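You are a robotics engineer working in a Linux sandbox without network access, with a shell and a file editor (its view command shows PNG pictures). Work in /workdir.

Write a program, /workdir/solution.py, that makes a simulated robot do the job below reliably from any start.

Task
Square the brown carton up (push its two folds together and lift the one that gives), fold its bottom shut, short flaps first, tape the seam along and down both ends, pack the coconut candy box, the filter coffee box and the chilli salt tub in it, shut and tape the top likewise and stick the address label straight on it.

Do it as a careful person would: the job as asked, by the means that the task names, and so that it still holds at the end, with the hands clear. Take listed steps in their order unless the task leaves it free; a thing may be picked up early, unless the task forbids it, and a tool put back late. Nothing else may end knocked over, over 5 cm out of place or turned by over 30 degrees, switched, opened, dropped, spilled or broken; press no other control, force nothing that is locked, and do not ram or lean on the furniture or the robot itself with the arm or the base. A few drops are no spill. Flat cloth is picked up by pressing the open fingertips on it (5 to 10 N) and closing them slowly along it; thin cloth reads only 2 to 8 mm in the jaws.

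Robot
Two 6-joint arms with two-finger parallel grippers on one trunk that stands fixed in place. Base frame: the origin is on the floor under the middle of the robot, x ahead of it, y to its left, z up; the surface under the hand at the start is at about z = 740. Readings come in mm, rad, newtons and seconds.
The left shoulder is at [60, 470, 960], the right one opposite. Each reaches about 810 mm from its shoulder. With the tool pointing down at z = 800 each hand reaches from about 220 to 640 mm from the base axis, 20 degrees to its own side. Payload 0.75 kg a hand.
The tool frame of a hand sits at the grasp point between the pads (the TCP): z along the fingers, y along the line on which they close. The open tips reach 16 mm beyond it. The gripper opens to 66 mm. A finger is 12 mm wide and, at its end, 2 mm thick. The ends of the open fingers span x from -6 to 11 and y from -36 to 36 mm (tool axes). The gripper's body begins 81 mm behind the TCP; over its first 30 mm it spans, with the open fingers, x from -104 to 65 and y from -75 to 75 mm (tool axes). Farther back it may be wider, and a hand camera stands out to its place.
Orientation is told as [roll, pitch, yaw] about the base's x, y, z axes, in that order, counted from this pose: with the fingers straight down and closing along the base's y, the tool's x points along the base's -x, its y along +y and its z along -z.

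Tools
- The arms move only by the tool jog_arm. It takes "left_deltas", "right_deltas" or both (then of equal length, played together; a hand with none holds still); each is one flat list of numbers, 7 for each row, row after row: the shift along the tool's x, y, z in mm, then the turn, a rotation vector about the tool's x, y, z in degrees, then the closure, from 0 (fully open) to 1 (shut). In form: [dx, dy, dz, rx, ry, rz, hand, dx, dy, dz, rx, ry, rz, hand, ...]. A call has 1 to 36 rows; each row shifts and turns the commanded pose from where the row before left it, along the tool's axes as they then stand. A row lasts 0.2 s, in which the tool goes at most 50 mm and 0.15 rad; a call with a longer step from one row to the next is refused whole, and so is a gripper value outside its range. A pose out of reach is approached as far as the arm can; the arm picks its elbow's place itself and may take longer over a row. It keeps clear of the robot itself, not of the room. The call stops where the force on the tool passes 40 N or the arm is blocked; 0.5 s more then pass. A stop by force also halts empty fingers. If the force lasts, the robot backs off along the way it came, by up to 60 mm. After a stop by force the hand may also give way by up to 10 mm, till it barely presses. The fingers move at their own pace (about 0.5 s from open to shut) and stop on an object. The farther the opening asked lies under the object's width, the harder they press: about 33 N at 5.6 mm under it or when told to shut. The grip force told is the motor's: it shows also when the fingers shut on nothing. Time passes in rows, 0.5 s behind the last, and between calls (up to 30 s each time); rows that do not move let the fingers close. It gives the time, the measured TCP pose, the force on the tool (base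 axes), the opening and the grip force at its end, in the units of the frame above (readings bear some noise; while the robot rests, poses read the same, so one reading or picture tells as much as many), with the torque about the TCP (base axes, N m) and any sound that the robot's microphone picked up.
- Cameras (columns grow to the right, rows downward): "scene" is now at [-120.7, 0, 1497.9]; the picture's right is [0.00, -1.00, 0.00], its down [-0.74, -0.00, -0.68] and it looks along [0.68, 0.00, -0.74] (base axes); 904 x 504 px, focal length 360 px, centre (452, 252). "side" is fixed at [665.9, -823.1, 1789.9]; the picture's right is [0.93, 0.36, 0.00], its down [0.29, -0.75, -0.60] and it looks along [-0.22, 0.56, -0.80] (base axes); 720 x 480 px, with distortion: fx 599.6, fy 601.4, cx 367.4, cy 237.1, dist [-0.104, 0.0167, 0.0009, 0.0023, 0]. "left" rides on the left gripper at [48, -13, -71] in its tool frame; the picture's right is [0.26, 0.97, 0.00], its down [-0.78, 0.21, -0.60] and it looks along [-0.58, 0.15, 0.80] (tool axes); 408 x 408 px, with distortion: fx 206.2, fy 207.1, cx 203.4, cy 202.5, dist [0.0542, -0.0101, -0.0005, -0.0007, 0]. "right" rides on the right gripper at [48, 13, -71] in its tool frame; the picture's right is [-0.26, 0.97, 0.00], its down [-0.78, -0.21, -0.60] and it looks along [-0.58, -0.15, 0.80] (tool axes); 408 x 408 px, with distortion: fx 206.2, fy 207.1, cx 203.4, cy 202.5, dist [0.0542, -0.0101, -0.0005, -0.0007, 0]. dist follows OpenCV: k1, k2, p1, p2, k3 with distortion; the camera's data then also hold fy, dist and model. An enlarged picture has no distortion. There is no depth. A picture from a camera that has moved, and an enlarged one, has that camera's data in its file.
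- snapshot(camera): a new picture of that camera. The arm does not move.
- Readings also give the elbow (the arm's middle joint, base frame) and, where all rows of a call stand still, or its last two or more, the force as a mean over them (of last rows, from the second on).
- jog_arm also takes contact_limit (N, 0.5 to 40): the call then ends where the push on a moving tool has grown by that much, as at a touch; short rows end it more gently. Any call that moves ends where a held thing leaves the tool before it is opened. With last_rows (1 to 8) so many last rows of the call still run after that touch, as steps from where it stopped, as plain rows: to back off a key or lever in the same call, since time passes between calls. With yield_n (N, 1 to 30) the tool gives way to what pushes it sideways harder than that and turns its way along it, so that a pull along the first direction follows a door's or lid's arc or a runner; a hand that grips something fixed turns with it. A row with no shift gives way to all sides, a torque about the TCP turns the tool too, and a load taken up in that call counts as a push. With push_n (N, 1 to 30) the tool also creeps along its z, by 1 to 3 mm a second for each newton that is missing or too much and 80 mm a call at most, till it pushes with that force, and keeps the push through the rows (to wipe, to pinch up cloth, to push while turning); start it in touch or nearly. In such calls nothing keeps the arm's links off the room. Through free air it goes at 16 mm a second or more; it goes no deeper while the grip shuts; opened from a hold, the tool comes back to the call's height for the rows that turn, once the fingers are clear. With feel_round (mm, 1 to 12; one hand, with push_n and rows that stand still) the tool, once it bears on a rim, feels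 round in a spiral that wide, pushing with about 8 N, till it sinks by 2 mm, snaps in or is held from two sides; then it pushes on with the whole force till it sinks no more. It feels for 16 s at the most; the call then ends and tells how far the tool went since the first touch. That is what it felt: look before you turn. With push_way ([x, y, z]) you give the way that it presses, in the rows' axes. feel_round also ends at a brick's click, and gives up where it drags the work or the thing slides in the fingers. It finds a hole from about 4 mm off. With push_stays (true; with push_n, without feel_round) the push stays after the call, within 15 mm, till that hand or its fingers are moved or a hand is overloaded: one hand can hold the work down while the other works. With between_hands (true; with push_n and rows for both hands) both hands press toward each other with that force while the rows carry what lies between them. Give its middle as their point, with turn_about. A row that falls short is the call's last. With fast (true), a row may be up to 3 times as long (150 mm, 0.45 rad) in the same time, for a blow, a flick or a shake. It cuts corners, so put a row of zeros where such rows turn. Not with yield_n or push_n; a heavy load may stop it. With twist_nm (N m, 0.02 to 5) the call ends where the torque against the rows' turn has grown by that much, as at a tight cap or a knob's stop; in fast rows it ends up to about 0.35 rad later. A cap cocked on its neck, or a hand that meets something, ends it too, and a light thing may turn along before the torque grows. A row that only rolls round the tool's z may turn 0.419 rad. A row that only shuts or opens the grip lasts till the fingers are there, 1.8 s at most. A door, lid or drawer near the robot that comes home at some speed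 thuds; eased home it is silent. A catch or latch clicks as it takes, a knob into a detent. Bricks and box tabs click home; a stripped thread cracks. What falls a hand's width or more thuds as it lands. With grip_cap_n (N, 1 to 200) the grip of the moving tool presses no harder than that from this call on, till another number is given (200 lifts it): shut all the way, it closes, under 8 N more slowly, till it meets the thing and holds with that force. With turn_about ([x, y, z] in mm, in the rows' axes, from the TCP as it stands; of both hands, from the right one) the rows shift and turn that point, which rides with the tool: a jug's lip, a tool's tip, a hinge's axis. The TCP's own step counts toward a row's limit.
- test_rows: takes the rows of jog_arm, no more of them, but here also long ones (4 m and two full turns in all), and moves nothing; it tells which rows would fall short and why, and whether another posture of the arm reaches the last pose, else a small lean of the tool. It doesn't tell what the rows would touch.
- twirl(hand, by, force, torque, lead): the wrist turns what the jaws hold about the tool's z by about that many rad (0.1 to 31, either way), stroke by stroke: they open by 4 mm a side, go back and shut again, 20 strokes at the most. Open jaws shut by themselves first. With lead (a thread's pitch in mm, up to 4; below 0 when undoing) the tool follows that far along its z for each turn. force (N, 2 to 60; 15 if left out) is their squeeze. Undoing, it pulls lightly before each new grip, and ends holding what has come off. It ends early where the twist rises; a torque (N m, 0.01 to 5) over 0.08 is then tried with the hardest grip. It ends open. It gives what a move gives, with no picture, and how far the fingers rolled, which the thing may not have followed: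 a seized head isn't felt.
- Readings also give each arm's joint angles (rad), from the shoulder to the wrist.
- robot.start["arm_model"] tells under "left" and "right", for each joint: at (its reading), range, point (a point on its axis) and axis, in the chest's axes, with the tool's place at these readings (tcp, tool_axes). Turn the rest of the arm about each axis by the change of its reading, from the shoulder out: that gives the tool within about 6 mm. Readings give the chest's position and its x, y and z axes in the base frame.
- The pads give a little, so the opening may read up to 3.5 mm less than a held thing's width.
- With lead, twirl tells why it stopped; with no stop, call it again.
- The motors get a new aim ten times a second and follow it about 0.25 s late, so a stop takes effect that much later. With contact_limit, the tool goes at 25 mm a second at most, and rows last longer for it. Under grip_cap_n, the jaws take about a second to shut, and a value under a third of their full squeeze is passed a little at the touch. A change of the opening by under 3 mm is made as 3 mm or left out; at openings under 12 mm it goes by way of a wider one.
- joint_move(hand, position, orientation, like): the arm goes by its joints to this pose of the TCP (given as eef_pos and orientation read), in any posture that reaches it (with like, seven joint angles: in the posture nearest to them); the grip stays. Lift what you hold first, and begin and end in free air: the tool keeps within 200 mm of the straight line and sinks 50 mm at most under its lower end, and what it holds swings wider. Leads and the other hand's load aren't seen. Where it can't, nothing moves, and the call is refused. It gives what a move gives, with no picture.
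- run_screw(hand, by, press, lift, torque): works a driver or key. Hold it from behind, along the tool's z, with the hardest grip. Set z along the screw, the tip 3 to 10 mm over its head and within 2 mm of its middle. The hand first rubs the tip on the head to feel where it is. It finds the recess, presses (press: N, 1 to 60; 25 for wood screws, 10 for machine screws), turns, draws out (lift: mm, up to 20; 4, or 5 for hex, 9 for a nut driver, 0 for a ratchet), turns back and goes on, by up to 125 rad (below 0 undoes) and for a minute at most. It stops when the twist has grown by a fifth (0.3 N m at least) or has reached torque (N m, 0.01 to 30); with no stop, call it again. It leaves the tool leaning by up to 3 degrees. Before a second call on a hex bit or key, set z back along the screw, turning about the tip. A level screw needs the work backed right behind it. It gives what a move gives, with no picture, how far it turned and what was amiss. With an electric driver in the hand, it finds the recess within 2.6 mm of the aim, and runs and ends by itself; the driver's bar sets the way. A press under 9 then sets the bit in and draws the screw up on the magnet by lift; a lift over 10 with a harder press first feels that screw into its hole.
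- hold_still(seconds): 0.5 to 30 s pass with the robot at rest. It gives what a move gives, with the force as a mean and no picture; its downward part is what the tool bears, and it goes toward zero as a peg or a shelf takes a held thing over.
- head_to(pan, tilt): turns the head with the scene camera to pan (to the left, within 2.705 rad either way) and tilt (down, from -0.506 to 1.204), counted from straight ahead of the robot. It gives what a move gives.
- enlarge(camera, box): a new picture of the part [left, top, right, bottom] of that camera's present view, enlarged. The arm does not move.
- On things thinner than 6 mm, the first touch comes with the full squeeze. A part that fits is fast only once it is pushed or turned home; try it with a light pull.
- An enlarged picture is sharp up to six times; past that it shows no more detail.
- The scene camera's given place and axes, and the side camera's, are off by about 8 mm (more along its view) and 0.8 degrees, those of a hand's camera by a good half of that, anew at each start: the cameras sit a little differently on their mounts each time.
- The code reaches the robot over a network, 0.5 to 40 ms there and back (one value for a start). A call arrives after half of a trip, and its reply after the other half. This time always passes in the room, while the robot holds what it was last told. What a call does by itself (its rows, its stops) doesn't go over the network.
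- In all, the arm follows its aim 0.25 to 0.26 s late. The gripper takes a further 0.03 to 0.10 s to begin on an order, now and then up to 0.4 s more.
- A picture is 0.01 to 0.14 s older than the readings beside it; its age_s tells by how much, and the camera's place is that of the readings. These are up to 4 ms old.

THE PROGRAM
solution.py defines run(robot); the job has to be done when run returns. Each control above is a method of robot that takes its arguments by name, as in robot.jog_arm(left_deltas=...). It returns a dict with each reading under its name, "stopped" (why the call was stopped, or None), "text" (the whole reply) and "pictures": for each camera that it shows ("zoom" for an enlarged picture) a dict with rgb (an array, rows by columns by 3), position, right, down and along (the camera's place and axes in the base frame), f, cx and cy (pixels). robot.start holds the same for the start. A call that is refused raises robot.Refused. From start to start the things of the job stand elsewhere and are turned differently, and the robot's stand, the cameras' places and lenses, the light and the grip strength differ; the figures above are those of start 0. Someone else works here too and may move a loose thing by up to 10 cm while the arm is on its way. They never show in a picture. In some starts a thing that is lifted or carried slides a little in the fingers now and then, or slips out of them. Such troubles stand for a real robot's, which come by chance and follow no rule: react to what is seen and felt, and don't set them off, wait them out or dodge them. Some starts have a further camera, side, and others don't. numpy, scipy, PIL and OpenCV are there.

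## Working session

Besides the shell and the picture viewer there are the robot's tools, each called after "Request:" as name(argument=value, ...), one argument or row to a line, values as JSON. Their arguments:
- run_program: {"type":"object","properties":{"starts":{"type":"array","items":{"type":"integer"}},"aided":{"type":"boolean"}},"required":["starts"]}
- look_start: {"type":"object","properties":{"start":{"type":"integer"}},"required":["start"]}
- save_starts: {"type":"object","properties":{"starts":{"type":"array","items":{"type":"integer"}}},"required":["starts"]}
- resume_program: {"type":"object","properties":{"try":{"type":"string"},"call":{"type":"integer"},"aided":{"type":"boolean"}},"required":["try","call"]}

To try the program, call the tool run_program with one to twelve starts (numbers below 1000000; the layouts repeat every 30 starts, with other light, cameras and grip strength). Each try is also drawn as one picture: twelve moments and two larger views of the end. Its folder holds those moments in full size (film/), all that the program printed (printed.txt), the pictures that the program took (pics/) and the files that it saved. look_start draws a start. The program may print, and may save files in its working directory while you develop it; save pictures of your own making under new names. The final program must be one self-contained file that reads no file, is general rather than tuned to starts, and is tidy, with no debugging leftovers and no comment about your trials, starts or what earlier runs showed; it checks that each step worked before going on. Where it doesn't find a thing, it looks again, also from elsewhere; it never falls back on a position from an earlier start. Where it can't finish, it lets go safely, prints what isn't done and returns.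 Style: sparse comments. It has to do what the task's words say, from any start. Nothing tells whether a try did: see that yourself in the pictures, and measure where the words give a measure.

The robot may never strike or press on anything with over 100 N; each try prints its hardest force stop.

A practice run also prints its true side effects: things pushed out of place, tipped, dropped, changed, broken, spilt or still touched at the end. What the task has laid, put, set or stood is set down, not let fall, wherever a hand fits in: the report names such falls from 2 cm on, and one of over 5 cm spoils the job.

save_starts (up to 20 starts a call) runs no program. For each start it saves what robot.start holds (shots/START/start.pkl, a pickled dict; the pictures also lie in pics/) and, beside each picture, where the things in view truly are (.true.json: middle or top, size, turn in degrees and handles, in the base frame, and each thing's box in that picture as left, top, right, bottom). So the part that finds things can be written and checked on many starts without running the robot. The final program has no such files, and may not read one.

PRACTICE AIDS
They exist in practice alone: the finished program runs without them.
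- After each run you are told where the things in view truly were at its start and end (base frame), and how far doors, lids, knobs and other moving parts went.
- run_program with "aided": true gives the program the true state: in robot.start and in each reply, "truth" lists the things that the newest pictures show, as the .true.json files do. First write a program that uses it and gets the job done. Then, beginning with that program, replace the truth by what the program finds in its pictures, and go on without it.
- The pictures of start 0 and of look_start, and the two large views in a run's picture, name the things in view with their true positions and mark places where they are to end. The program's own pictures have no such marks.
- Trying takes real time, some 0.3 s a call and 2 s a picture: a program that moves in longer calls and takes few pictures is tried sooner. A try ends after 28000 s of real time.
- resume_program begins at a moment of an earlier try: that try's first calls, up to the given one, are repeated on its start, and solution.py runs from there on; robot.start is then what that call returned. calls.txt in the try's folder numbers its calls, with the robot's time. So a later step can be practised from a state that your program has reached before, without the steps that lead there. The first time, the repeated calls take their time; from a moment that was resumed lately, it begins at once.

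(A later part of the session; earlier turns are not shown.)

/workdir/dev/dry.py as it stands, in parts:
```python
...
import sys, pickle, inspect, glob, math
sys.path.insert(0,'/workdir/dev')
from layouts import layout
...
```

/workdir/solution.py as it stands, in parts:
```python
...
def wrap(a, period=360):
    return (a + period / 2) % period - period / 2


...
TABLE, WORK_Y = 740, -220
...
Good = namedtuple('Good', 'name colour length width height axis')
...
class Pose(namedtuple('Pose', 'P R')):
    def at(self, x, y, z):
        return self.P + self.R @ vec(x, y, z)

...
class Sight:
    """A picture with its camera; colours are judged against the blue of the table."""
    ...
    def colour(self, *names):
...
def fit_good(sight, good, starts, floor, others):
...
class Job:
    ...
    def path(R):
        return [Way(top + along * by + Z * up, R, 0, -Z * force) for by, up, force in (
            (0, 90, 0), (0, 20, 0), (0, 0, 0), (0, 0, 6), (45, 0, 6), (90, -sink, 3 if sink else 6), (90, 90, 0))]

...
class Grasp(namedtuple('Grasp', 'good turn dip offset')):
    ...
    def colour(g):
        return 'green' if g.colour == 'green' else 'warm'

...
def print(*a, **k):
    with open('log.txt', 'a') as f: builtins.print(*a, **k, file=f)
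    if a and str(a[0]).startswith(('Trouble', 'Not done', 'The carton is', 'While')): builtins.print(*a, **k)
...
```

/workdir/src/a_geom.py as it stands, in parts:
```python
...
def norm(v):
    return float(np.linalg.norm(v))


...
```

Request:
run_program(
  starts=[220,224,228,226],
  aided=true,
)

```text
start 220: the program ran to its end; ended at 613 s after 543 calls; force stops 0; side effects: none; picture: runs/117_start220/film.png
truly, at the start (base frame, mm): brown carton middle [450.0, -70.0, 742.0], turned -90.0 degrees; coconut candy box middle [433.0, 153.0, 757.0], turned 78.0 degrees; brown carton inside top [405.0, -70.0, 823.0], turned -90.0 degrees; filter coffee box middle [309.0, 340.0, 760.0], turned -100.0 degrees; chilli salt tub middle [482.0, 348.0, 763.0], turned 55.0 degrees; address label middle [555.0, 210.0, 815.0], turned -90.0 degrees; label feeder middle [581.0, 210.0, 777.0], turned -90.0 degrees; brown carton left bottom flap middle [363.0, -40.0, 748.0], turned to 0.0 degrees (shut 90.0, open 0.0); brown carton front bottom flap middle [359.0, -70.0, 742.0], turned to 0.0 degrees (shut 90.0, open 0.0); brown carton back bottom flap middle [359.0, -230.0, 751.0], turned to 0.0 degrees (shut 90.0, open 0.0); brown carton left wall middle [450.0, -40.0, 748.0], turned to 2.0 degrees (shut 90.0, open 0.0); brown carton right bottom flap middle [363.0, -260.0, 745.0], turned to -0.0 degrees (shut 90.0, open 0.0); brown carton back wall middle [450.0, -230.0, 751.0], turned to 178.0 degrees (shut 90.0, open 0.0); brown carton right wall middle [450.0, -260.0, 745.0], turned to 2.0 degrees (shut 90.0, open 0.0); brown carton left top flap middle [537.0, -40.0, 748.0], turned to 0.0 degrees (shut 90.0, open 0.0); brown carton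 front top flap middle [541.0, -70.0, 742.0], turned to 0.0 degrees (shut 90.0, open 0.0)
truly, at the end (base frame, mm): brown carton middle [456.0, -221.0, 792.0], turned -89.0 degrees; coconut candy box middle [389.0, -164.0, 764.0], turned 2.0 degrees; brown carton inside top [374.0, -223.0, 748.0], turned -89.0 degrees; filter coffee box middle [408.0, -229.0, 766.0], turned -177.0 degrees; chilli salt tub middle [321.0, -229.0, 768.0], turned -124.0 degrees; address label middle [555.0, 210.0, 815.0], turned -90.0 degrees; brown carton right top flap middle [377.0, -333.0, 880.0], turned to -0.0 degrees (shut 90.0, open 0.0); brown carton back top flap middle [292.0, -222.0, 884.0], turned to 0.4 degrees (shut 90.0, open 0.0); brown carton right wall middle [377.0, -333.0, 792.0], turned to 91.2 degrees (shut 90.0, open 0.0); brown carton front top flap middle [456.0, -221.0, 884.0], turned to -1.0 degrees (shut 90.0, open 0.0); brown carton back wall middle [292.0, -222.0, 792.0], turned to 88.8 degrees (shut 90.0, open 0.0); brown carton left top flap middle [371.0, -109.0, 880.0], turned to -0.2 degrees (shut 90.0, open 0.0)
truly, parts that move: brown carton left bottom flap turns from 90 (shut) to 0 (open) degrees: 0 at the start, 0 to 106.1 on the way, 90 at the end; brown carton front bottom flap turns from 90 (shut) to 0 (open) degrees: 0 at the start, 0 to 90.4 on the way, 90.3 at the end; brown carton back bottom flap turns from 90 (shut) to 0 (open) degrees: 0 at the start, 0 to 90.8 on the way, 90 at the end; brown carton left wall turns from 90 (shut) to 0 (open) degrees: 2 at the start, 2 to 135 on the way, 91.2 at the end; brown carton right bottom flap turns from 90 (shut) to 0 (open) degrees: -0 at the start, -0 to 158.2 on the way, 90 at the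 end; brown carton back wall turns from 90 (shut) to 0 (open) degrees: 178 at the start, 45 to 178 on the way, 88.8 at the end; brown carton right wall turns from 90 (shut) to 0 (open) degrees: 2 at the start, 2 to 135 on the way, 91.2 at the end; brown carton left top flap turns from 90 (shut) to 0 (open) degrees: 0 at the start, -0.2 to 0 on the way, -0.2 at the end
Trouble packing the goods: the coconut candy box is not well in the fingers.

start 224: the program ran to its end; ended at 611 s after 524 calls; force stops 0; side effects: none; picture: runs/117_start224/film.png
truly, at the start (base frame, mm): brown carton middle [400.0, -70.0, 742.0], turned -90.0 degrees; coconut candy box middle [340.0, 151.0, 757.0], turned -47.0 degrees; brown carton inside top [355.0, -70.0, 823.0], turned -90.0 degrees; filter coffee box middle [300.0, 336.0, 760.0], turned 100.0 degrees; chilli salt tub middle [428.0, 280.0, 763.0], turned 5.0 degrees; address label middle [505.0, 210.0, 815.0], turned -90.0 degrees; brown carton left wall middle [400.0, -40.0, 748.0], turned to 2.0 degrees (shut 90.0, open 0.0); brown carton back wall middle [400.0, -230.0, 751.0], turned to 178.0 degrees (shut 90.0, open 0.0); brown carton front bottom flap middle [309.0, -70.0, 742.0], turned to 0.0 degrees (shut 90.0, open 0.0); brown carton left bottom flap middle [313.0, -40.0, 748.0], turned to 0.0 degrees (shut 90.0, open 0.0); brown carton front top flap middle [491.0, -70.0, 742.0], turned to 0.0 degrees (shut 90.0, open 0.0); brown carton left top flap middle [487.0, -40.0, 748.0], turned to 0.0 degrees (shut 90.0, open 0.0); brown carton back bottom flap middle [309.0, -230.0, 751.0], turned to 0.0 degrees (shut 90.0, open 0.0); brown carton back top flap middle [491.0, -230.0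, 751.0], turned to 0.0 degrees (shut 90.0, open 0.0); label feeder middle [531.0, 210.0, 777.0], turned -90.0 degrees; leaflet middle [779.0, -150.0, 873.0], turned -90.0 degrees
truly, at the end (base frame, mm): brown carton middle [449.0, -221.0, 792.0], turned -89.0 degrees; coconut candy box middle [382.0, -160.0, 764.0], turned 4.0 degrees; brown carton inside top [367.0, -223.0, 748.0], turned -89.0 degrees; filter coffee box middle [402.0, -228.0, 766.0], turned -179.0 degrees; chilli salt tub middle [314.0, -227.0, 768.0], turned 67.0 degrees; address label middle [505.0, 210.0, 815.0], turned -90.0 degrees; brown carton right top flap middle [369.0, -332.0, 880.0], turned to 0.0 degrees (shut 90.0, open 0.0); brown carton back top flap middle [285.0, -220.0, 884.0], turned to -0.1 degrees (shut 90.0, open 0.0); brown carton right wall middle [369.0, -332.0, 792.0], turned to 91.4 degrees (shut 90.0, open 0.0); brown carton front top flap middle [448.0, -221.0, 884.0], turned to 0.7 degrees (shut 90.0, open 0.0); brown carton back wall middle [285.0, -220.0, 792.0], turned to 88.6 degrees (shut 90.0, open 0.0); brown carton left top flap middle [365.0, -108.0, 880.0], turned to -0.3 degrees (shut 90.0, open 0.0)
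truly, parts that move: brown carton left wall turns from 90 (shut) to 0 (open) degrees: 2 at the start, 2 to 135 on the way, 91.4 at the end; brown carton back wall turns from 90 (shut) to 0 (open) degrees: 178 at the start, 45 to 178 on the way, 88.6 at the end; brown carton front bottom flap turns from 90 (shut) to 0 (open) degrees: 0 at the start, 0 to 90.3 on the way, 90.3 at the end; brown carton left bottom flap turns from 90 (shut) to 0 (open) degrees: 0 at the start, 0 to 105.8 on the way, 90 at the end; brown carton front top flap turns from 90 (shut) to 0 (open) degrees: 0 at the start, -1.1 to 1.2 on the way, 0.7 at the end; brown carton left top flap turns from 90 (shut) to 0 (open) degrees: 0 at the start, -0.3 to 0 on the way, -0.3 at the end; brown carton back bottom flap turns from 90 (shut) to 0 (open) degrees: 0 at the start, 0 to 90.8 on the way, 90.3 at the end; brown carton back top flap turns from 90 (shut) to 0 (open) degrees: 0 at the start, -0.3 to 1.7 on the way, -0.1 at the end

start 228: the program ran to its end; ended at 602 s after 522 calls; force stops 0; side effects: none; picture: runs/117_start228/film.png
truly, at the start (base frame, mm): brown carton middle [450.0, -20.0, 742.0], turned -90.0 degrees; coconut candy box middle [326.0, 271.0, 757.0], turned -58.0 degrees; brown carton inside top [405.0, -20.0, 823.0], turned -90.0 degrees; filter coffee box middle [436.0, 320.0, 760.0], turned 79.0 degrees; chilli salt tub middle [445.0, 226.0, 763.0], turned -90.0 degrees; address label middle [555.0, 260.0, 815.0], turned -90.0 degrees; brown carton left bottom flap middle [363.0, 10.0, 748.0], turned to 0.0 degrees (shut 90.0, open 0.0); brown carton front bottom flap middle [359.0, -20.0, 742.0], turned to 0.0 degrees (shut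 90.0, open 0.0); brown carton left wall middle [450.0, 10.0, 748.0], turned to 2.0 degrees (shut 90.0, open 0.0); brown carton back bottom flap middle [359.0, -180.0, 751.0], turned to 0.0 degrees (shut 90.0, open 0.0); brown carton back wall middle [450.0, -180.0, 751.0], turned to 178.0 degrees (shut 90.0, open 0.0); brown carton right bottom flap middle [363.0, -210.0, 745.0], turned to -0.0 degrees (shut 90.0, open 0.0); brown carton left top flap middle [537.0, 10.0, 748.0], turned to 0.0 degrees (shut 90.0, open 0.0); brown carton front top flap middle [541.0, -20.0, 742.0], turned to 0.0 degrees (shut 90.0, open 0.0); brown carton right wall middle [450.0, -210.0, 745.0], turned to 2.0 degrees (shut 90.0, open 0.0); label feeder middle [581.0, 260.0, 777.0], turned -90.0 degrees
truly, at the end (base frame, mm): brown carton middle [442.0, -219.0, 792.0], turned -91.0 degrees; coconut candy box middle [379.0, -160.0, 764.0], turned 180.0 degrees; brown carton inside top [361.0, -218.0, 748.0], turned -91.0 degrees; filter coffee box middle [395.0, -223.0, 764.0], turned 0.0 degrees; chilli salt tub middle [311.0, -223.0, 768.0], turned 117.0 degrees; address label middle [555.0, 260.0, 815.0], turned -90.0 degrees; brown carton right top flap middle [358.0, -330.0, 880.0], turned to -0.0 degrees (shut 90.0, open 0.0); brown carton back top flap middle [279.0, -217.0, 884.0], turned to 0.6 degrees (shut 90.0, open 0.0); brown carton right wall middle [358.0, -330.0, 792.0], turned to 89.8 degrees (shut 90.0, open 0.0); brown carton front top flap middle [443.0, -219.0, 884.0], turned to -0.6 degrees (shut 90.0, open 0.0); brown carton back wall middle [279.0, -217.0, 792.0], turned to 90.2 degrees (shut 90.0, open 0.0); brown carton left top flap middle [363.0,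 -106.0, 880.0], turned to -0.3 degrees (shut 90.0, open 0.0)
truly, parts that move: brown carton left bottom flap turns from 90 (shut) to 0 (open) degrees: 0 at the start, 0 to 106.7 on the way, 90 at the end; brown carton front bottom flap turns from 90 (shut) to 0 (open) degrees: 0 at the start, 0 to 90.3 on the way, 90.3 at the end; brown carton left wall turns from 90 (shut) to 0 (open) degrees: 2 at the start, 2 to 135 on the way, 89.8 at the end; brown carton back bottom flap turns from 90 (shut) to 0 (open) degrees: 0 at the start, 0 to 90.6 on the way, 90.3 at the end; brown carton back wall turns from 90 (shut) to 0 (open) degrees: 178 at the start, 45 to 178 on the way, 90.2 at the end; brown carton right bottom flap turns from 90 (shut) to 0 (open) degrees: -0 at the start, -0 to 158.5 on the way, 90 at the end; brown carton left top flap turns from 90 (shut) to 0 (open) degrees: 0 at the start, -0.3 to 0 on the way, -0.3 at the end; brown carton front top flap turns from 90 (shut) to 0 (open) degrees: 0 at the start, -1.4 to 1.2 on the way, -0.6 at the end

start 226: the program ran to its end; ended at 621 s after 564 calls; force stops 0; side effects: none; picture: runs/117_start226/film.png
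truly, at the start (base frame, mm): brown carton middle [450.0, -120.0, 742.0], turned -90.0 degrees; coconut candy box middle [414.0, 209.0, 757.0], turned 0.0 degrees; brown carton inside top [405.0, -120.0, 823.0], turned -90.0 degrees; filter coffee box middle [431.0, 281.0, 760.0], turned 179.0 degrees; chilli salt tub middle [314.0, 302.0, 763.0], turned 32.0 degrees; address label middle [555.0, 160.0, 815.0], turned -90.0 degrees; brown carton left bottom flap middle [363.0, -90.0, 748.0], turned to 0.0 degrees (shut 90.0, open 0.0); brown carton front bottom flap middle [359.0, -120.0, 742.0], turned to 0.0 degrees (shut 90.0, open 0.0); brown carton left wall middle [450.0, -90.0, 748.0], turned to 2.0 degrees (shut 90.0, open 0.0); label feeder middle [581.0, 160.0, 777.0], turned -90.0 degrees; brown carton back bottom flap middle [359.0, -280.0, 751.0], turned to 0.0 degrees (shut 90.0, open 0.0); brown carton left top flap middle [537.0, -90.0, 748.0], turned to 0.0 degrees (shut 90.0, open 0.0); brown carton front top flap middle [541.0, -120.0, 742.0], turned to 0.0 degrees (shut 90.0, open 0.0); brown carton back wall middle [450.0, -280.0, 751.0], turned to 178.0 degrees (shut 90.0, open 0.0); brown carton right wall middle [450.0, -310.0, 745.0], turned to 2.0 degrees (shut 90.0, open 0.0); brown carton back top flap middle [541.0, -280.0, 751.0], turned to 0.0 degrees (shut 90.0, open 0.0)
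truly, at the end (base frame, mm): brown carton middle [452.0, -212.0, 792.0], turned -89.0 degrees; coconut candy box middle [386.0, -153.0, 764.0], turned 1.0 degrees; brown carton inside top [370.0, -213.0, 748.0], turned -89.0 degrees; filter coffee box middle [404.0, -217.0, 766.0], turned -179.0 degrees; chilli salt tub middle [318.0, -214.0, 767.0], turned -118.0 degrees; address label middle [555.0, 160.0, 815.0], turned -90.0 degrees; brown carton right top flap middle [371.0, -324.0, 880.0], turned to -0.0 degrees (shut 90.0, open 0.0); brown carton back top flap middle [288.0, -211.0, 884.0], turned to 0.3 degrees (shut 90.0, open 0.0); brown carton right wall middle [371.0, -324.0, 792.0], turned to 91.0 degrees (shut 90.0, open 0.0); brown carton front top flap middle [452.0, -212.0, 884.0], turned to -0.8 degrees (shut 90.0, open 0.0); brown carton back wall middle [288.0, -211.0, 792.0], turned to 89.0 degrees (shut 90.0, open 0.0); brown carton left top flap middle [368.0, -100.0, 880.0], turned to -0.4 degrees (shut 90.0, open 0.0)
truly, parts that move: brown carton left bottom flap turns from 90 (shut) to 0 (open) degrees: 0 at the start, 0 to 106.1 on the way, 89.9 at the end; brown carton front bottom flap turns from 90 (shut) to 0 (open) degrees: 0 at the start, 0 to 90.4 on the way, 90.2 at the end; brown carton left wall turns from 90 (shut) to 0 (open) degrees: 2 at the start, 2 to 135 on the way, 91 at the end; brown carton back bottom flap turns from 90 (shut) to 0 (open) degrees: 0 at the start, 0 to 90.7 on the way, 90.2 at the end; brown carton left top flap turns from 90 (shut) to 0 (open) degrees: 0 at the start, -0.4 to 0 on the way, -0.4 at the end; brown carton front top flap turns from 90 (shut) to 0 (open) degrees: 0 at the start, -0.9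 to 1 on the way, -0.8 at the end; brown carton back wall turns from 90 (shut) to 0 (open) degrees: 178 at the start, 45 to 178 on the way, 89 at the end; brown carton right wall turns from 90 (shut) to 0 (open) degrees: 2 at the start, 2 to 135 on the way, 91 at the end
Trouble packing the goods: the coconut candy box has been moved.
Trouble packing the goods: the filter coffee box has slipped out of the fingers.
```

```bash
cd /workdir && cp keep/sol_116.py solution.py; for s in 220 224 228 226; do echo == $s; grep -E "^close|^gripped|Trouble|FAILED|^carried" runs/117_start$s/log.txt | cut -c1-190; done
```

```text
== 220
gripped (0, 85, 0) l [-1 1 -3] F[-2 2 3] w49 r [4 -2 -8] F[2 1 -2] w58
close left green [-4.8 -7.5] 0.0 1.0 | good [-2 -7 0] yaw -1 tilt 0
carried l [-1 1 -2] F[0 0 2] w49 r [3 -1 -8] F[2 0 0] w58 | good [5 -3 1] yaw 29 tilt 0 | true [374 -222 792] 1.0 tilt
gripped (0, 65, 14) l [2 -2 -6] F[3 -1 2] w62 r [-2 -1 -5] F[-2 -3 3] w50
close right green [-4.5 -0.5] 0.0 0.48 | good [5 -8 0] yaw -0 tilt 0
Trouble packing the goods: the coconut candy box is not well in the fingers.
  FAILED call 399 t 470 l [1 -2 -6] F[4 -1 1] w62 r [-2 -1 -5] F[-3 -8 2] w66 | true [374 -222 792] 1.0 tilt 90 wall 91.2 bot [90, 90, 90, 90] top [0, 0, 1, 0] ['pack_next:2076', 'put_in:200
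gripped (0, 65, 14) l [1 -1 -6] F[0 0 0] w62 r [-1 1 -2] F[1 4 4] w50
close right green [-14.8 -1.8] -13.5 0.59 | good [6 -8 0] yaw -0 tilt 0
carried l [1 -1 -6] F[0 0 0] w62 r [0 -1 -1] F[-5 -7 4] w50 | good [-4 -6 -1] yaw 1 tilt 14 | true [374 -222 792] 1.0 tilt
gripped (0, 85, 0) l [-2 1 -1] F[1 -2 3] w51 r [2 1 -12] F[1 -2 -2] w62
close left red [-0.2 -5.8] 0.5 1.0 | good [1 -9 0] yaw -0 tilt 0
carried l [0 0 -2] F[1 0 3] w51 r [2 1 -11] F[2 0 -1] w62 | good [8 -3 -3] yaw 29 tilt 0 | true [373 -221 792] 1.0 tilt
gripped (0, 65, 0) l [2 -1 -6] F[4 -1 3] w64 r [-1 0 -3] F[-2 -5 4] w52
close right red [5 7.8] 3.5 0.75 | good [6 -7 0] yaw 1 tilt 0
carried l [1 -1 -6] F[2 -1 2] w64 r [-1 2 -1] F[0 2 4] w52 | good [10 -4 -2] yaw 3 tilt 0 | true [374 -222 792] 1.0 tilt
gripped (0, 85, 0) l [-4 -1 -4] F[-3 0 3] w52 r [2 2 -7] F[4 1 3] w64
close left card [-4.5 -2] 0.0 1.0 | good [9 -4 0] yaw 55 tilt 0
carried l [-1 1 -3] F[1 0 2] w52 r [2 1 -7] F[3 2 3] w64 | good [8 -3 -5] yaw 86 tilt 0 | true [374 -222 792] 1.0 tilt
gripped (30, 65, 0) l [1 -1 -6] F[3 -1 2] w66 r [-1 -1 -3] F[2 2 4] w53
close right card [4.8 5.5] 0.0 0.76 | good [8 -4 0] yaw 85 tilt 0
carried l [1 -1 -6] F[3 0 2] w66 r [-1 1 0] F[2 0 6] w53 | good [2 -3 -4] yaw 56 tilt 1 | true [374 -222 792] 1.0 tilt
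== 224
gripped (0, 85, 0) l [-1 2 -3] F[-1 3 2] w49 r [3 -1 -8] F[1 -1 -2] w58
close left green [-4.8 2.8] 0.5 1.0 | good [1 -1 0] yaw 0 tilt 0
carried l [0 0 2] F[0 1 8] w49 r [3 -1 -7] F[0 0 -1] w58 | good [1 -4 0] yaw 30 tilt 0 | true [366 -223 792] 1.0 tilt
gripped (0, 65, 14) l [2 -1 -6] F[4 0 3] w62 r [-2 -2 -5] F[-4 -10 4] w49
close right green [9.5 2] 0.0 0.75 | good [-1 -3 0] yaw 2 tilt 0
carried l [1 -1 -6] F[3 0 2] w62 r [0 0 0] F[-4 -6 4] w49 | good [-10 -4 2] yaw 2 tilt 14 | true [366 -222 792] 1.0 tilt
gripped (0, 85, 0) l [-3 -1 -2] F[1 1 2] w51 r [2 1 -10] F[2 1 2] w62
close left red [-6.2 2.5] -0.5 1.0 | good [3 -2 0] yaw -0 tilt 0
carried l [0 -1 2] F[1 0 6] w51 r [1 1 -9] F[3 0 0] w62 | good [0 -4 -3] yaw 30 tilt 0 | true [366 -220 792] 1.0 tilt
gripped (0, 65, 0) l [2 -1 -6] F[4 -1 2] w64 r [0 -1 -3] F[0 1 5] w51
close right red [7.2 2.5] 0.5 0.79 | good [0 -3 0] yaw 0 tilt 0
carried l [1 -1 -5] F[3 0 1] w64 r [1 1 4] F[-2 0 10] w51 | good [4 -5 1] yaw 1 tilt 1 | true [367 -220 792] 1.0 tilt
gripped (120, 85, 0) l [-1 -1 -2] F[-3 2 4] w53 r [2 1 -7] F[4 1 3] w64
close left card [2.5 0.5] 0.0 0.99 | good [0 -3 0] yaw 5 tilt 0
carried l [-1 -1 0] F[-1 2 3] w53 r [1 1 -7] F[2 1 3] w64 | good [0 -4 -6] yaw -85 tilt 0 | true [367 -220 792] 1.0 tilt
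gripped (30, 65, 0) l [2 0 -6] F[4 0 3] w66 r [-2 0 -4] F[-2 -5 3] w53
close right card [6 5.5] 0.0 0.78 | good [1 -2 0] yaw -85 tilt 0
carried l [1 0 -6] F[3 0 1] w66 r [1 1 1] F[1 1 2] w53 | good [-3 -3 -3] yaw 66 tilt 0 | true [367 -220 792] 1.0 tilt
== 228
gripped (0, 85, 0) l [-3 1 -2] F[1 1 4] w49 r [4 -2 -9] F[2 0 -2] w58
close left green [-4.8 3.8] 0.0 0.85 | good [-2 1 0] yaw 0 tilt 0
carried l [-1 0 -1] F[1 -1 6] w49 r [4 -2 -8] F[1 0 0] w58 | good [0 -3 0] yaw 30 tilt 0 | true [361 -221 792] -1.0 til
gripped (0, 65, 14) l [2 -1 -6] F[3 0 2] w62 r [-2 -1 -6] F[-4 -7 2] w50
close right green [0.8 -3] 2.5 0.71 | good [2 -1 0] yaw 1 tilt 0
carried l [1 -1 -6] F[2 0 1] w62 r [0 -2 -2] F[-4 -6 4] w49 | good [-11 -4 2] yaw 0 tilt 14 | true [361 -219 792] -1.0 til
gripped (0, 85, 0) l [-2 1 -3] F[-1 2 3] w51 r [2 2 -8] F[4 2 2] w61
close left red [-0.2 5.5] 0.0 0.81 | good [0 -1 0] yaw 0 tilt 0
carried l [-2 -2 -1] F[1 0 2] w51 r [2 1 -9] F[3 1 1] w61 | good [1 -3 -3] yaw 30 tilt 0 | true [360 -218 792] -1.0 til
gripped (0, 65, 0) l [2 -1 -6] F[4 0 3] w64 r [-1 -3 -3] F[1 5 5] w51
close right red [0 -4.5] 1.5 0.74 | good [1 -2 0] yaw 0 tilt 0
carried l [1 0 -6] F[2 0 2] w64 r [-1 2 0] F[0 2 3] w51 | good [1 1 -2] yaw 0 tilt 0 | true [360 -218 792] -1.0 til
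gripped (0, 85, 0) l [-3 1 -4] F[0 0 4] w53 r [2 2 -7] F[4 2 3] w64
close left card [4.5 -1] 0.0 0.86 | good [3 -1 0] yaw 89 tilt 0
carried l [-2 0 -1] F[0 0 2] w53 r [1 2 -8] F[4 0 3] w64 | good [1 -1 -5] yaw -61 tilt 1 | true [360 -218 792] -1.0 til
gripped (0, 65, 0) l [1 -1 -5] F[3 -1 2] w66 r [0 -2 -4] F[-6 -13 4] w53
close right card [-1.5 -3.2] 0.0 0.71 | good [1 -3 0] yaw -62 tilt 0
carried l [1 -1 -6] F[2 0 2] w66 r [0 0 0] F[2 1 2] w53 | good [-1 -1 -5] yaw -63 tilt 0 | true [360 -218 792] -1.0 til
== 226
Trouble packing the goods: the coconut candy box has been moved.
  FAILED call 365 t 436 l [0 0 -1] F[2 -1 5] w66 r [3 -1 -9] F[1 -1 -2] w58 | true [368 -216 792] 1.0 tilt 90 wall 91.0 bot [90, 90, 90, 90] top [1, 0, 0, 0] ['pack_next:2078', 'hand_over:20
gripped (0, 85, 0) l [0 1 -3] F[-1 2 4] w49 r [3 -1 -7] F[2 0 0] w58
close left green [-2 -1.5] 0.0 0.86 | good [-3 7 0] yaw -0 tilt 0
carried l [-1 1 -2] F[2 -2 1] w49 r [3 -1 -7] F[2 0 -1] w58 | good [-2 6 1] yaw 30 tilt 0 | true [368 -216 792] 1.0 tilt
gripped (0, 65, 14) l [1 -1 -6] F[3 -1 2] w62 r [-1 0 -3] F[3 3 4] w50
close right green [1.8 -1.8] 1.0 0.86 | good [1 6 0] yaw 2 tilt 0
carried l [1 -1 -6] F[4 -1 1] w62 r [1 -1 -1] F[-4 -7 3] w50 | good [-10 2 2] yaw 1 tilt 14 | true [368 -213 792] 1.0 tilt
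gripped (0, 85, 0) l [-2 0 -3] F[0 1 3] w51 r [2 1 -8] F[4 2 2] w62
close left red [-3.2 -2] 0.0 0.87 | good [-4 5 0] yaw 0 tilt 0
carried l [0 0 0] F[-2 1 0] w9 r [2 1 -9] F[-3 0 -2] w62 | good [52 227 -3] yaw -1 tilt 0 | true [368 -212 792] 1.0 tilt
Trouble packing the goods: the filter coffee box has slipped out of the fingers.
  FAILED call 450 t 509 l [2 -1 1] F[-3 3 -2] w64 r [2 1 -8] F[-2 0 -2] w62 | true [368 -212 792] 1.0 tilt 90 wall 91.0 bot [90, 90, 90, 90] top [1, 0, 0, 0] ['pack_next:2078', 'hand_over:20
gripped (0, 85, 0) l [-1 0 -2] F[2 0 5] w51 r [2 1 -8] F[0 -1 0] w62
close left red [-3.2 -2] 0.0 0.85 | good [-4 5 0] yaw 0 tilt 0
carried l [1 0 -1] F[2 -1 2] w51 r [2 1 -8] F[0 -1 -1] w62 | good [-1 6 -3] yaw 30 tilt 0 | true [368 -212 792] 1.0 tilt
gripped (0, 65, 0) l [2 -1 -6] F[4 -1 2] w64 r [-2 -2 -5] F[-3 -6 4] w51
close right red [1 -3.2] 0.5 0.86 | good [1 5 0] yaw 0 tilt 0
carried l [1 -1 -6] F[3 -1 2] w64 r [0 0 0] F[1 2 3] w51 | good [6 6 1] yaw 0 tilt 1 | true [370 -212 792] 1.0 tilt
gripped (0, 85, 0) l [0 -1 -1] F[0 2 5] w53 r [2 1 -8] F[5 1 3] w64
close left card [-2.8 -3.5] 0.0 0.88 | good [-3 4 0] yaw 32 tilt 0
carried l [0 0 1] F[3 -1 2] w53 r [2 1 -7] F[4 1 2] w64 | good [-2 6 -6] yaw 62 tilt 0 | true [370 -212 792] 1.0 tilt
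gripped (0, 65, 0) l [2 -1 -5] F[4 -2 2] w66 r [-1 1 -4] F[4 11 4] w52
close right card [0.2 -1] 0.0 0.88 | good [-2 5 0] yaw 62 tilt 0
carried l [1 -1 -6] F[3 -1 2] w66 r [-1 2 0] F[1 1 6] w52 | good [-2 8 -3] yaw 62 tilt 2 | true [370 -212 792] 1.0 tilt
```

```bash
cd /workdir && cat > dev/gripcheck.py <<'E'
import sys,glob,pickle,time
sys.path.insert(0,'/workdir')
import numpy as np
import solution as S
from solution import *
def load(f):
    d=pickle.load(open(f,'rb')); s=Sight(d['picture'],np.zeros(6),d['table']); s.origin,s.axes=d['origin'],d['axes']
    return d,s,Good(*d['good']),Pose(d['P'],d['R'])
def old(s,good,pose): return fit_good(s,good,[(*pose.P[:2],pose.yaw)],TABLE,['table'])
def new(s,good,pose):
    return fit_good(s,good,[(*pose.at(x,y,0)[:2],pose.yaw) for x in (-12,0,12) for y in (-8,0,8)],TABLE,['table'])
def new5(s,good,pose):
    return fit_good(s,good,[(*pose.P[:2]+d,pose.yaw) for d in ((0,0),(12,0),(-12,0),(0,12),(0,-12))],TABLE,['table'])
if __name__=='__main__':
  for f in sorted(glob.glob('runs/117_*/close*.pkl')):
    d,s,good,pose=load(f); out=[]
    for fn in (old,new,new5):
        t=time.process_time(); seen,q=fn(s,good,pose)
        out.append(f"{str((pose.R.T@(seen.P-pose.P))[:2].round().astype(int)):10}{wrap(seen.yaw-pose.yaw):6.1f} q{q:.2f} {time.process_time()-t:.1f}s")
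    print(f[14:26],d['side'][0],good.colour[:3],d['leeway'],' | '.join(out),d['truth'][7:20])
E
python3 dev/gripcheck.py
```

```text
220/close364 l gre 23 [-8 -2]      0.5 q1.00 0.0s | [-8 -2]      0.5 q1.00 0.0s | [-7 -2]      1.0 q1.00 0.0s [-2 -8 0] yaw
220/close370 l gre 38 [-8  3]      0.0 q1.00 0.0s | [-8  3]      0.0 q1.00 0.0s | [-8  3]      0.0 q1.00 0.0s [-2 -7 0] yaw
220/close391 r gre 23 [-6  8]     -7.5 q0.79 0.0s | [-6  8]     -7.5 q0.79 0.0s | [-5  7]     -8.0 q0.79 0.0s [6 -6 0] yaw 
220/close397 r gre 38 [-4  2]      0.0 q0.48 0.0s | [6 8]        7.5 q0.67 0.0s | [6 9]        8.0 q0.67 0.0s [5 -8 0] yaw 
220/close416 r gre 23 [-3  6]     -7.5 q0.79 0.0s | [-2  6]     -8.0 q0.79 0.0s | [-3  6]     -8.0 q0.79 0.0s [6 -5 0] yaw 
220/close422 r gre 38 [-14   5]  -13.5 q0.59 0.0s | [10  5]      1.0 q0.70 0.0s | [10  4]      0.0 q0.70 0.0s [6 -8 0] yaw 
220/close445 l red 23 [-7 -2]      1.0 q1.00 0.0s | [-7 -2]      1.0 q1.00 0.0s | [-7 -2]      1.0 q1.00 0.0s [0 -10 0] yaw
220/close451 l red 38 [-6 -1]      0.5 q1.00 0.0s | [-6  0]      1.5 q1.00 0.0s | [-6  0]      1.0 q1.00 0.0s [1 -9 0] yaw 
220/close471 r red 23 [8 5]       -3.5 q0.80 0.0s | [8 4]       -4.0 q0.80 0.0s | [8 4]       -4.5 q0.80 0.0s [6 -7 0] yaw 
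220/close477 r red 38 [8 4]        3.5 q0.75 0.0s | [9 5]        4.0 q0.76 0.0s | [7 2]        0.0 q0.72 0.0s [6 -8 0] yaw 
220/close499 l car 23 [-4 -2]      0.0 q1.00 0.0s | [-4 -3]      0.0 q1.00 0.0s | [-4 -3]      0.0 q1.00 0.0s [9 -4 0] yaw 
220/close505 l car 38 [-4 -2]      0.0 q1.00 0.0s | [-4 -2]      0.0 q1.00 0.0s | [-4 -2]      0.0 q1.00 0.0s [9 -4 0] yaw 
220/close524 r car 23 [4 8]        0.0 q0.80 0.0s | [4 8]        0.0 q0.80 0.0s | [4 8]        0.0 q0.80 0.0s [7 -3 0] yaw 
220/close530 r car 38 [5 6]        0.0 q0.76 0.0s | [4 5]        0.0 q0.76 0.0s | [4 5]        0.0 q0.76 0.0s [8 -4 0] yaw 
224/close370 l gre 23 [-5 -2]      0.0 q0.99 0.0s | [-5 -2]      0.0 q0.99 0.0s | [-5 -2]      0.0 q0.99 0.0s [1 -1 0] yaw 
224/close376 l gre 38 [-5 -2]      0.5 q1.00 0.0s | [-5 -2]      0.0 q1.00 0.0s | [-5 -2]      0.0 q1.00 0.0s [1 -1 0] yaw 
224/close397 r gre 23 [-4  2]      0.0 q0.82 0.0s | [-3  1]     -1.5 q0.83 0.0s | [-3  1]     -1.0 q0.83 0.0s [-1 -3 0] yaw
224/close403 r gre 38 [ 9 -3]      0.0 q0.75 0.0s | [5 5]       10.0 q0.75 0.0s | [ 9 -3]      0.0 q0.75 0.0s [-1 -3 0] yaw
224/close426 l red 23 [-5 -3]     -1.0 q0.99 0.0s | [-5 -3]     -0.5 q1.00 0.0s | [-5 -3]     -0.5 q1.00 0.0s [3 2 0] yaw -
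224/close432 l red 38 [-4 -6]     -0.5 q1.00 0.0s | [-3 -6]     -0.5 q1.00 0.0s | [-3 -6]     -0.5 q1.00 0.0s [3 -2 0] yaw 
224/close452 r red 23 [8 0]        1.5 q0.85 0.0s | [8 0]        2.0 q0.84 0.0s | [8 0]        2.5 q0.85 0.0s [0 -3 0] yaw 
224/close458 r red 38 [ 8 -1]      0.5 q0.79 0.0s | [8 4]        8.0 q0.84 0.0s | [8 4]        8.0 q0.84 0.0s [0 -3 0] yaw 
224/close480 l car 23 [4 0]        0.0 q0.98 0.0s | [4 0]        0.0 q0.98 0.0s | [4 0]        0.0 q0.98 0.0s [1 -3 0] yaw 
224/close486 l car 38 [2 0]        0.0 q0.99 0.0s | [2 0]        0.0 q0.98 0.0s | [2 0]        0.0 q0.99 0.0s [0 -3 0] yaw 
224/close505 r car 23 [7 4]        0.0 q0.84 0.0s | [7 4]        0.0 q0.84 0.0s | [7 4]        0.0 q0.84 0.0s [1 -3 0] yaw 
224/close511 r car 38 [6 6]        0.0 q0.78 0.0s | [6 6]        0.0 q0.77 0.0s | [6 5]        0.0 q0.77 0.0s [1 -2 0] yaw 
226/close364 l gre 23 [440   0]    0.0 q0.00 0.0s | [-72 108]    0.0 q0.00 0.1s | [448  -4]    0.0 q0.00 0.1s [4 -54 0] yaw
226/close382 l gre 23 [-2 -3]      0.0 q0.89 0.0s | [-2 -3]      0.0 q0.89 0.0s | [-2 -3]      0.0 q0.89 0.0s [-3 6 0] yaw 
226/close388 l gre 38 [-2 -2]      0.0 q0.86 0.0s | [-2 -2]      0.0 q0.86 0.0s | [-2 -2]      0.0 q0.86 0.0s [-3 7 0] yaw 
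226/close409 r gre 23 [ 1 -1]     -0.5 q0.86 0.0s | [-6 -1]      0.0 q0.90 0.0s | [-4 -1]      0.0 q0.89 0.0s [0 5 0] yaw 2
226/close415 r gre 38 [ 1 -2]      1.0 q0.86 0.0s | [-10  -3]    1.0 q0.88 0.0s | [-5 -2]      1.0 q0.87 0.0s [1 6 0] yaw 2
226/close438 l red 23 [-3 -3]      0.0 q0.92 0.0s | [-3 -3]      0.0 q0.92 0.0s | [-3 -3]      0.0 q0.92 0.0s [-4 5 0] yaw 
226/close444 l red 38 [-3 -2]      0.0 q0.87 0.0s | [-3 -2]      0.0 q0.87 0.0s | [-3 -2]      0.0 q0.87 0.0s [-4 5 0] yaw 
226/close466 l red 23 [-3 -4]      0.0 q0.95 0.0s | [-3 -4]      0.0 q0.95 0.0s | [-3 -4]      0.0 q0.95 0.0s [-4 5 0] yaw 
226/close472 l red 38 [-3 -2]      0.0 q0.85 0.0s | [-3 -2]      0.0 q0.86 0.0s | [-3 -2]      0.0 q0.85 0.0s [-4 5 0] yaw 
226/close492 r red 23 [ 0 -3]      1.0 q0.89 0.0s | [ 0 -3]      1.0 q0.89 0.0s | [ 0 -3]      1.0 q0.89 0.0s [1 5 0] yaw 0
226/close498 r red 38 [-1 -3]      0.5 q0.86 0.0s | [-1 -2]      2.0 q0.87 0.0s | [-1 -3]      1.0 q0.86 0.0s [1 5 0] yaw 0
226/close520 l car 23 [-4 -3]      0.0 q0.91 0.0s | [-4 -3]      0.0 q0.91 0.0s | [-4 -3]      0.0 q0.91 0.0s [-4 4 0] yaw 
226/close526 l car 38 [-3 -4]      0.0 q0.88 0.0s | [-2 -4]      0.0 q0.88 0.0s | [-2 -4]      0.0 q0.88 0.0s [-3 4 0] yaw 
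226/close545 r car 23 [-1 -2]      0.0 q0.89 0.0s | [ 0 -2]      0.0 q0.88 0.0s | [-1 -2]      0.0 q0.88 0.0s [-3 5 0] yaw 
226/close551 r car 38 [ 0 -1]      0.0 q0.88 0.0s | [ 0 -1]      0.0 q0.88 0.0s | [ 0 -1]      0.0 q0.88 0.0s [-2 5 0] yaw 
228/close368 l gre 23 [ 5 -4]      0.0 q0.86 0.0s | [ 5 -3]      1.0 q0.86 0.0s | [ 5 -3]      0.0 q0.86 0.0s [-2 -2 0] yaw
228/close374 l gre 38 [6 2]        0.0 q0.85 0.0s | [6 2]        0.0 q0.85 0.0s | [6 2]        0.0 q0.85 0.0s [-2 1 0] yaw 
228/close395 r gre 23 [-13  -1]   -2.0 q0.80 0.0s | [-13  -1]   -1.5 q0.80 0.0s | [-13  -1]   -1.5 q0.80 0.0s [1 -2 0] yaw 
228/close401 r gre 38 [-1 -3]      2.5 q0.71 0.0s | [-24  -4]    2.0 q0.75 0.0s | [-25  -4]    2.0 q0.75 0.0s [2 -1 0] yaw 
228/close424 l red 23 [ 5 -2]      0.0 q0.87 0.0s | [ 5 -2]      0.0 q0.87 0.0s | [ 5 -2]     -0.5 q0.87 0.0s [0 -3 0] yaw 
228/close430 l red 38 [5 1]        0.0 q0.81 0.0s | [6 1]       -1.0 q0.81 0.0s | [5 1]       -1.0 q0.81 0.0s [0 -1 0] yaw 
228/close450 r red 23 [-3  0]      4.0 q0.79 0.0s | [-2 -1]      0.0 q0.78 0.0s | [-3 -1]      4.0 q0.79 0.0s [1 -2 0] yaw 
228/close456 r red 38 [-2 -4]      1.5 q0.74 0.0s | [-1  1]      8.0 q0.79 0.0s | [-2 -5]      0.0 q0.73 0.0s [1 -2 0] yaw 
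228/close478 l car 23 [3 0]        0.0 q0.87 0.0s | [ 3 -1]      0.0 q0.87 0.0s | [ 3 -1]      0.0 q0.87 0.0s [2 -1 0] yaw 
228/close484 l car 38 [ 4 -1]      0.0 q0.86 0.0s | [ 5 -1]      0.0 q0.85 0.0s | [ 4 -2]      0.0 q0.85 0.0s [3 -1 0] yaw 
228/close503 r car 23 [-1 -2]      0.0 q0.80 0.0s | [-1 -2]      0.0 q0.80 0.0s | [-1 -2]      0.0 q0.80 0.0s [1 -2 0] yaw 
228/close509 r car 38 [-2 -3]      0.0 q0.71 0.0s | [-2 -3]      0.0 q0.71 0.0s | [-1 -3]      0.0 q0.71 0.0s [1 -3 0] yaw 
```

```bash
cd /workdir && cat > dev/gripmc.py <<'E'
import sys; sys.path.insert(0,'/workdir/dev')
from gripcheck import *
rng=np.random.default_rng(0)
D=((0,0),(12,0),(-12,0),(0,12),(0,-12))
def ok(fit,pose,L):
    seen,q=fit; return q>.5 and norm(seen.P-pose.P)<L and abs(wrap(seen.yaw-pose.yaw))<.6*L
res={}
for f in sorted(glob.glob('runs/117_*/close*.pkl')):
    if '226/close364' in f.replace('start',''): continue
    d,s,good,pose=load(f); o=s.origin.copy(); L=d['leeway']
    if d['side']=='left' and good.colour!='green': continue
    for shift in (0,0,0,0,0,0,0,0,35,-35,50,-50,70,-70):
        s.origin=o+rng.normal(0,3,3)
        p=Pose(pose.at(shift,0,0),pose.R)
        fits=[fit_good(s,good,[(*p.P[:2]+e,p.yaw)],TABLE,['table']) for e in D]
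        r=(ok(fits[0],p,L),ok(new5(s,good,p),p,L),any(ok(x,p,L) for x in fits))
        res.setdefault((L,good.colour,d['side'],abs(shift)),[]).append(r)
for k in sorted(res): print(k,len(res[k]),np.mean(res[k],0).round(2))
E
time python3 dev/gripmc.py
```

```text
(23, 'card', 'right', 0) 32 [1. 1. 1.]
(23, 'card', 'right', 35) 8 [0. 0. 0.]
(23, 'card', 'right', 50) 8 [0. 0. 0.]
(23, 'card', 'right', 70) 8 [0. 0. 0.]
(23, 'green', 'left', 0) 32 [1. 1. 1.]
(23, 'green', 'left', 35) 8 [0.   0.   0.12]
(23, 'green', 'left', 50) 8 [0. 0. 0.]
(23, 'green', 'left', 70) 8 [0. 0. 0.]
(23, 'green', 'right', 0) 40 [0.98 0.98 1.  ]
(23, 'green', 'right', 35) 10 [0.4 0.1 0.6]
(23, 'green', 'right', 50) 10 [0.1 0.  0.2]
(23, 'green', 'right', 70) 10 [0.1 0.  0.1]
(23, 'red', 'right', 0) 32 [1. 1. 1.]
(23, 'red', 'right', 35) 8 [0.12 0.   0.25]
(23, 'red', 'right', 50) 8 [0. 0. 0.]
(23, 'red', 'right', 70) 8 [0. 0. 0.]
(38, 'card', 'right', 0) 32 [1. 1. 1.]
(38, 'card', 'right', 35) 8 [0.38 0.5  0.38]
(38, 'card', 'right', 50) 8 [0. 0. 0.]
(38, 'card', 'right', 70) 8 [0. 0. 0.]
(38, 'green', 'left', 0) 32 [1. 1. 1.]
(38, 'green', 'left', 35) 8 [0.88 0.62 0.88]
(38, 'green', 'left', 50) 8 [0.38 0.12 0.5 ]
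(38, 'green', 'left', 70) 8 [0.   0.   0.12]
(38, 'green', 'right', 0) 40 [0.88 1.   1.  ]
(38, 'green', 'right', 35) 10 [0.4 0.6 0.8]
(38, 'green', 'right', 50) 10 [0.2 0.4 0.6]
(38, 'green', 'right', 70) 10 [0.1 0.  0.1]
(38, 'red', 'right', 0) 32 [1. 1. 1.]
(38, 'red', 'right', 35) 8 [0.5  0.5  0.62]
(38, 'red', 'right', 50) 8 [0.   0.   0.25]
(38, 'red', 'right', 70) 8 [0. 0. 0.]/workdir/solution.py:639: RuntimeWarning: invalid value encountered in cast
  cv2.fillConvexPoly(mask, cv2.convexHull((u * 16).astype(np.int32)), 1, cv2.LINE_8, 4)

real	0m37.580s
user	0m37.454s
sys	0m1.100s
```

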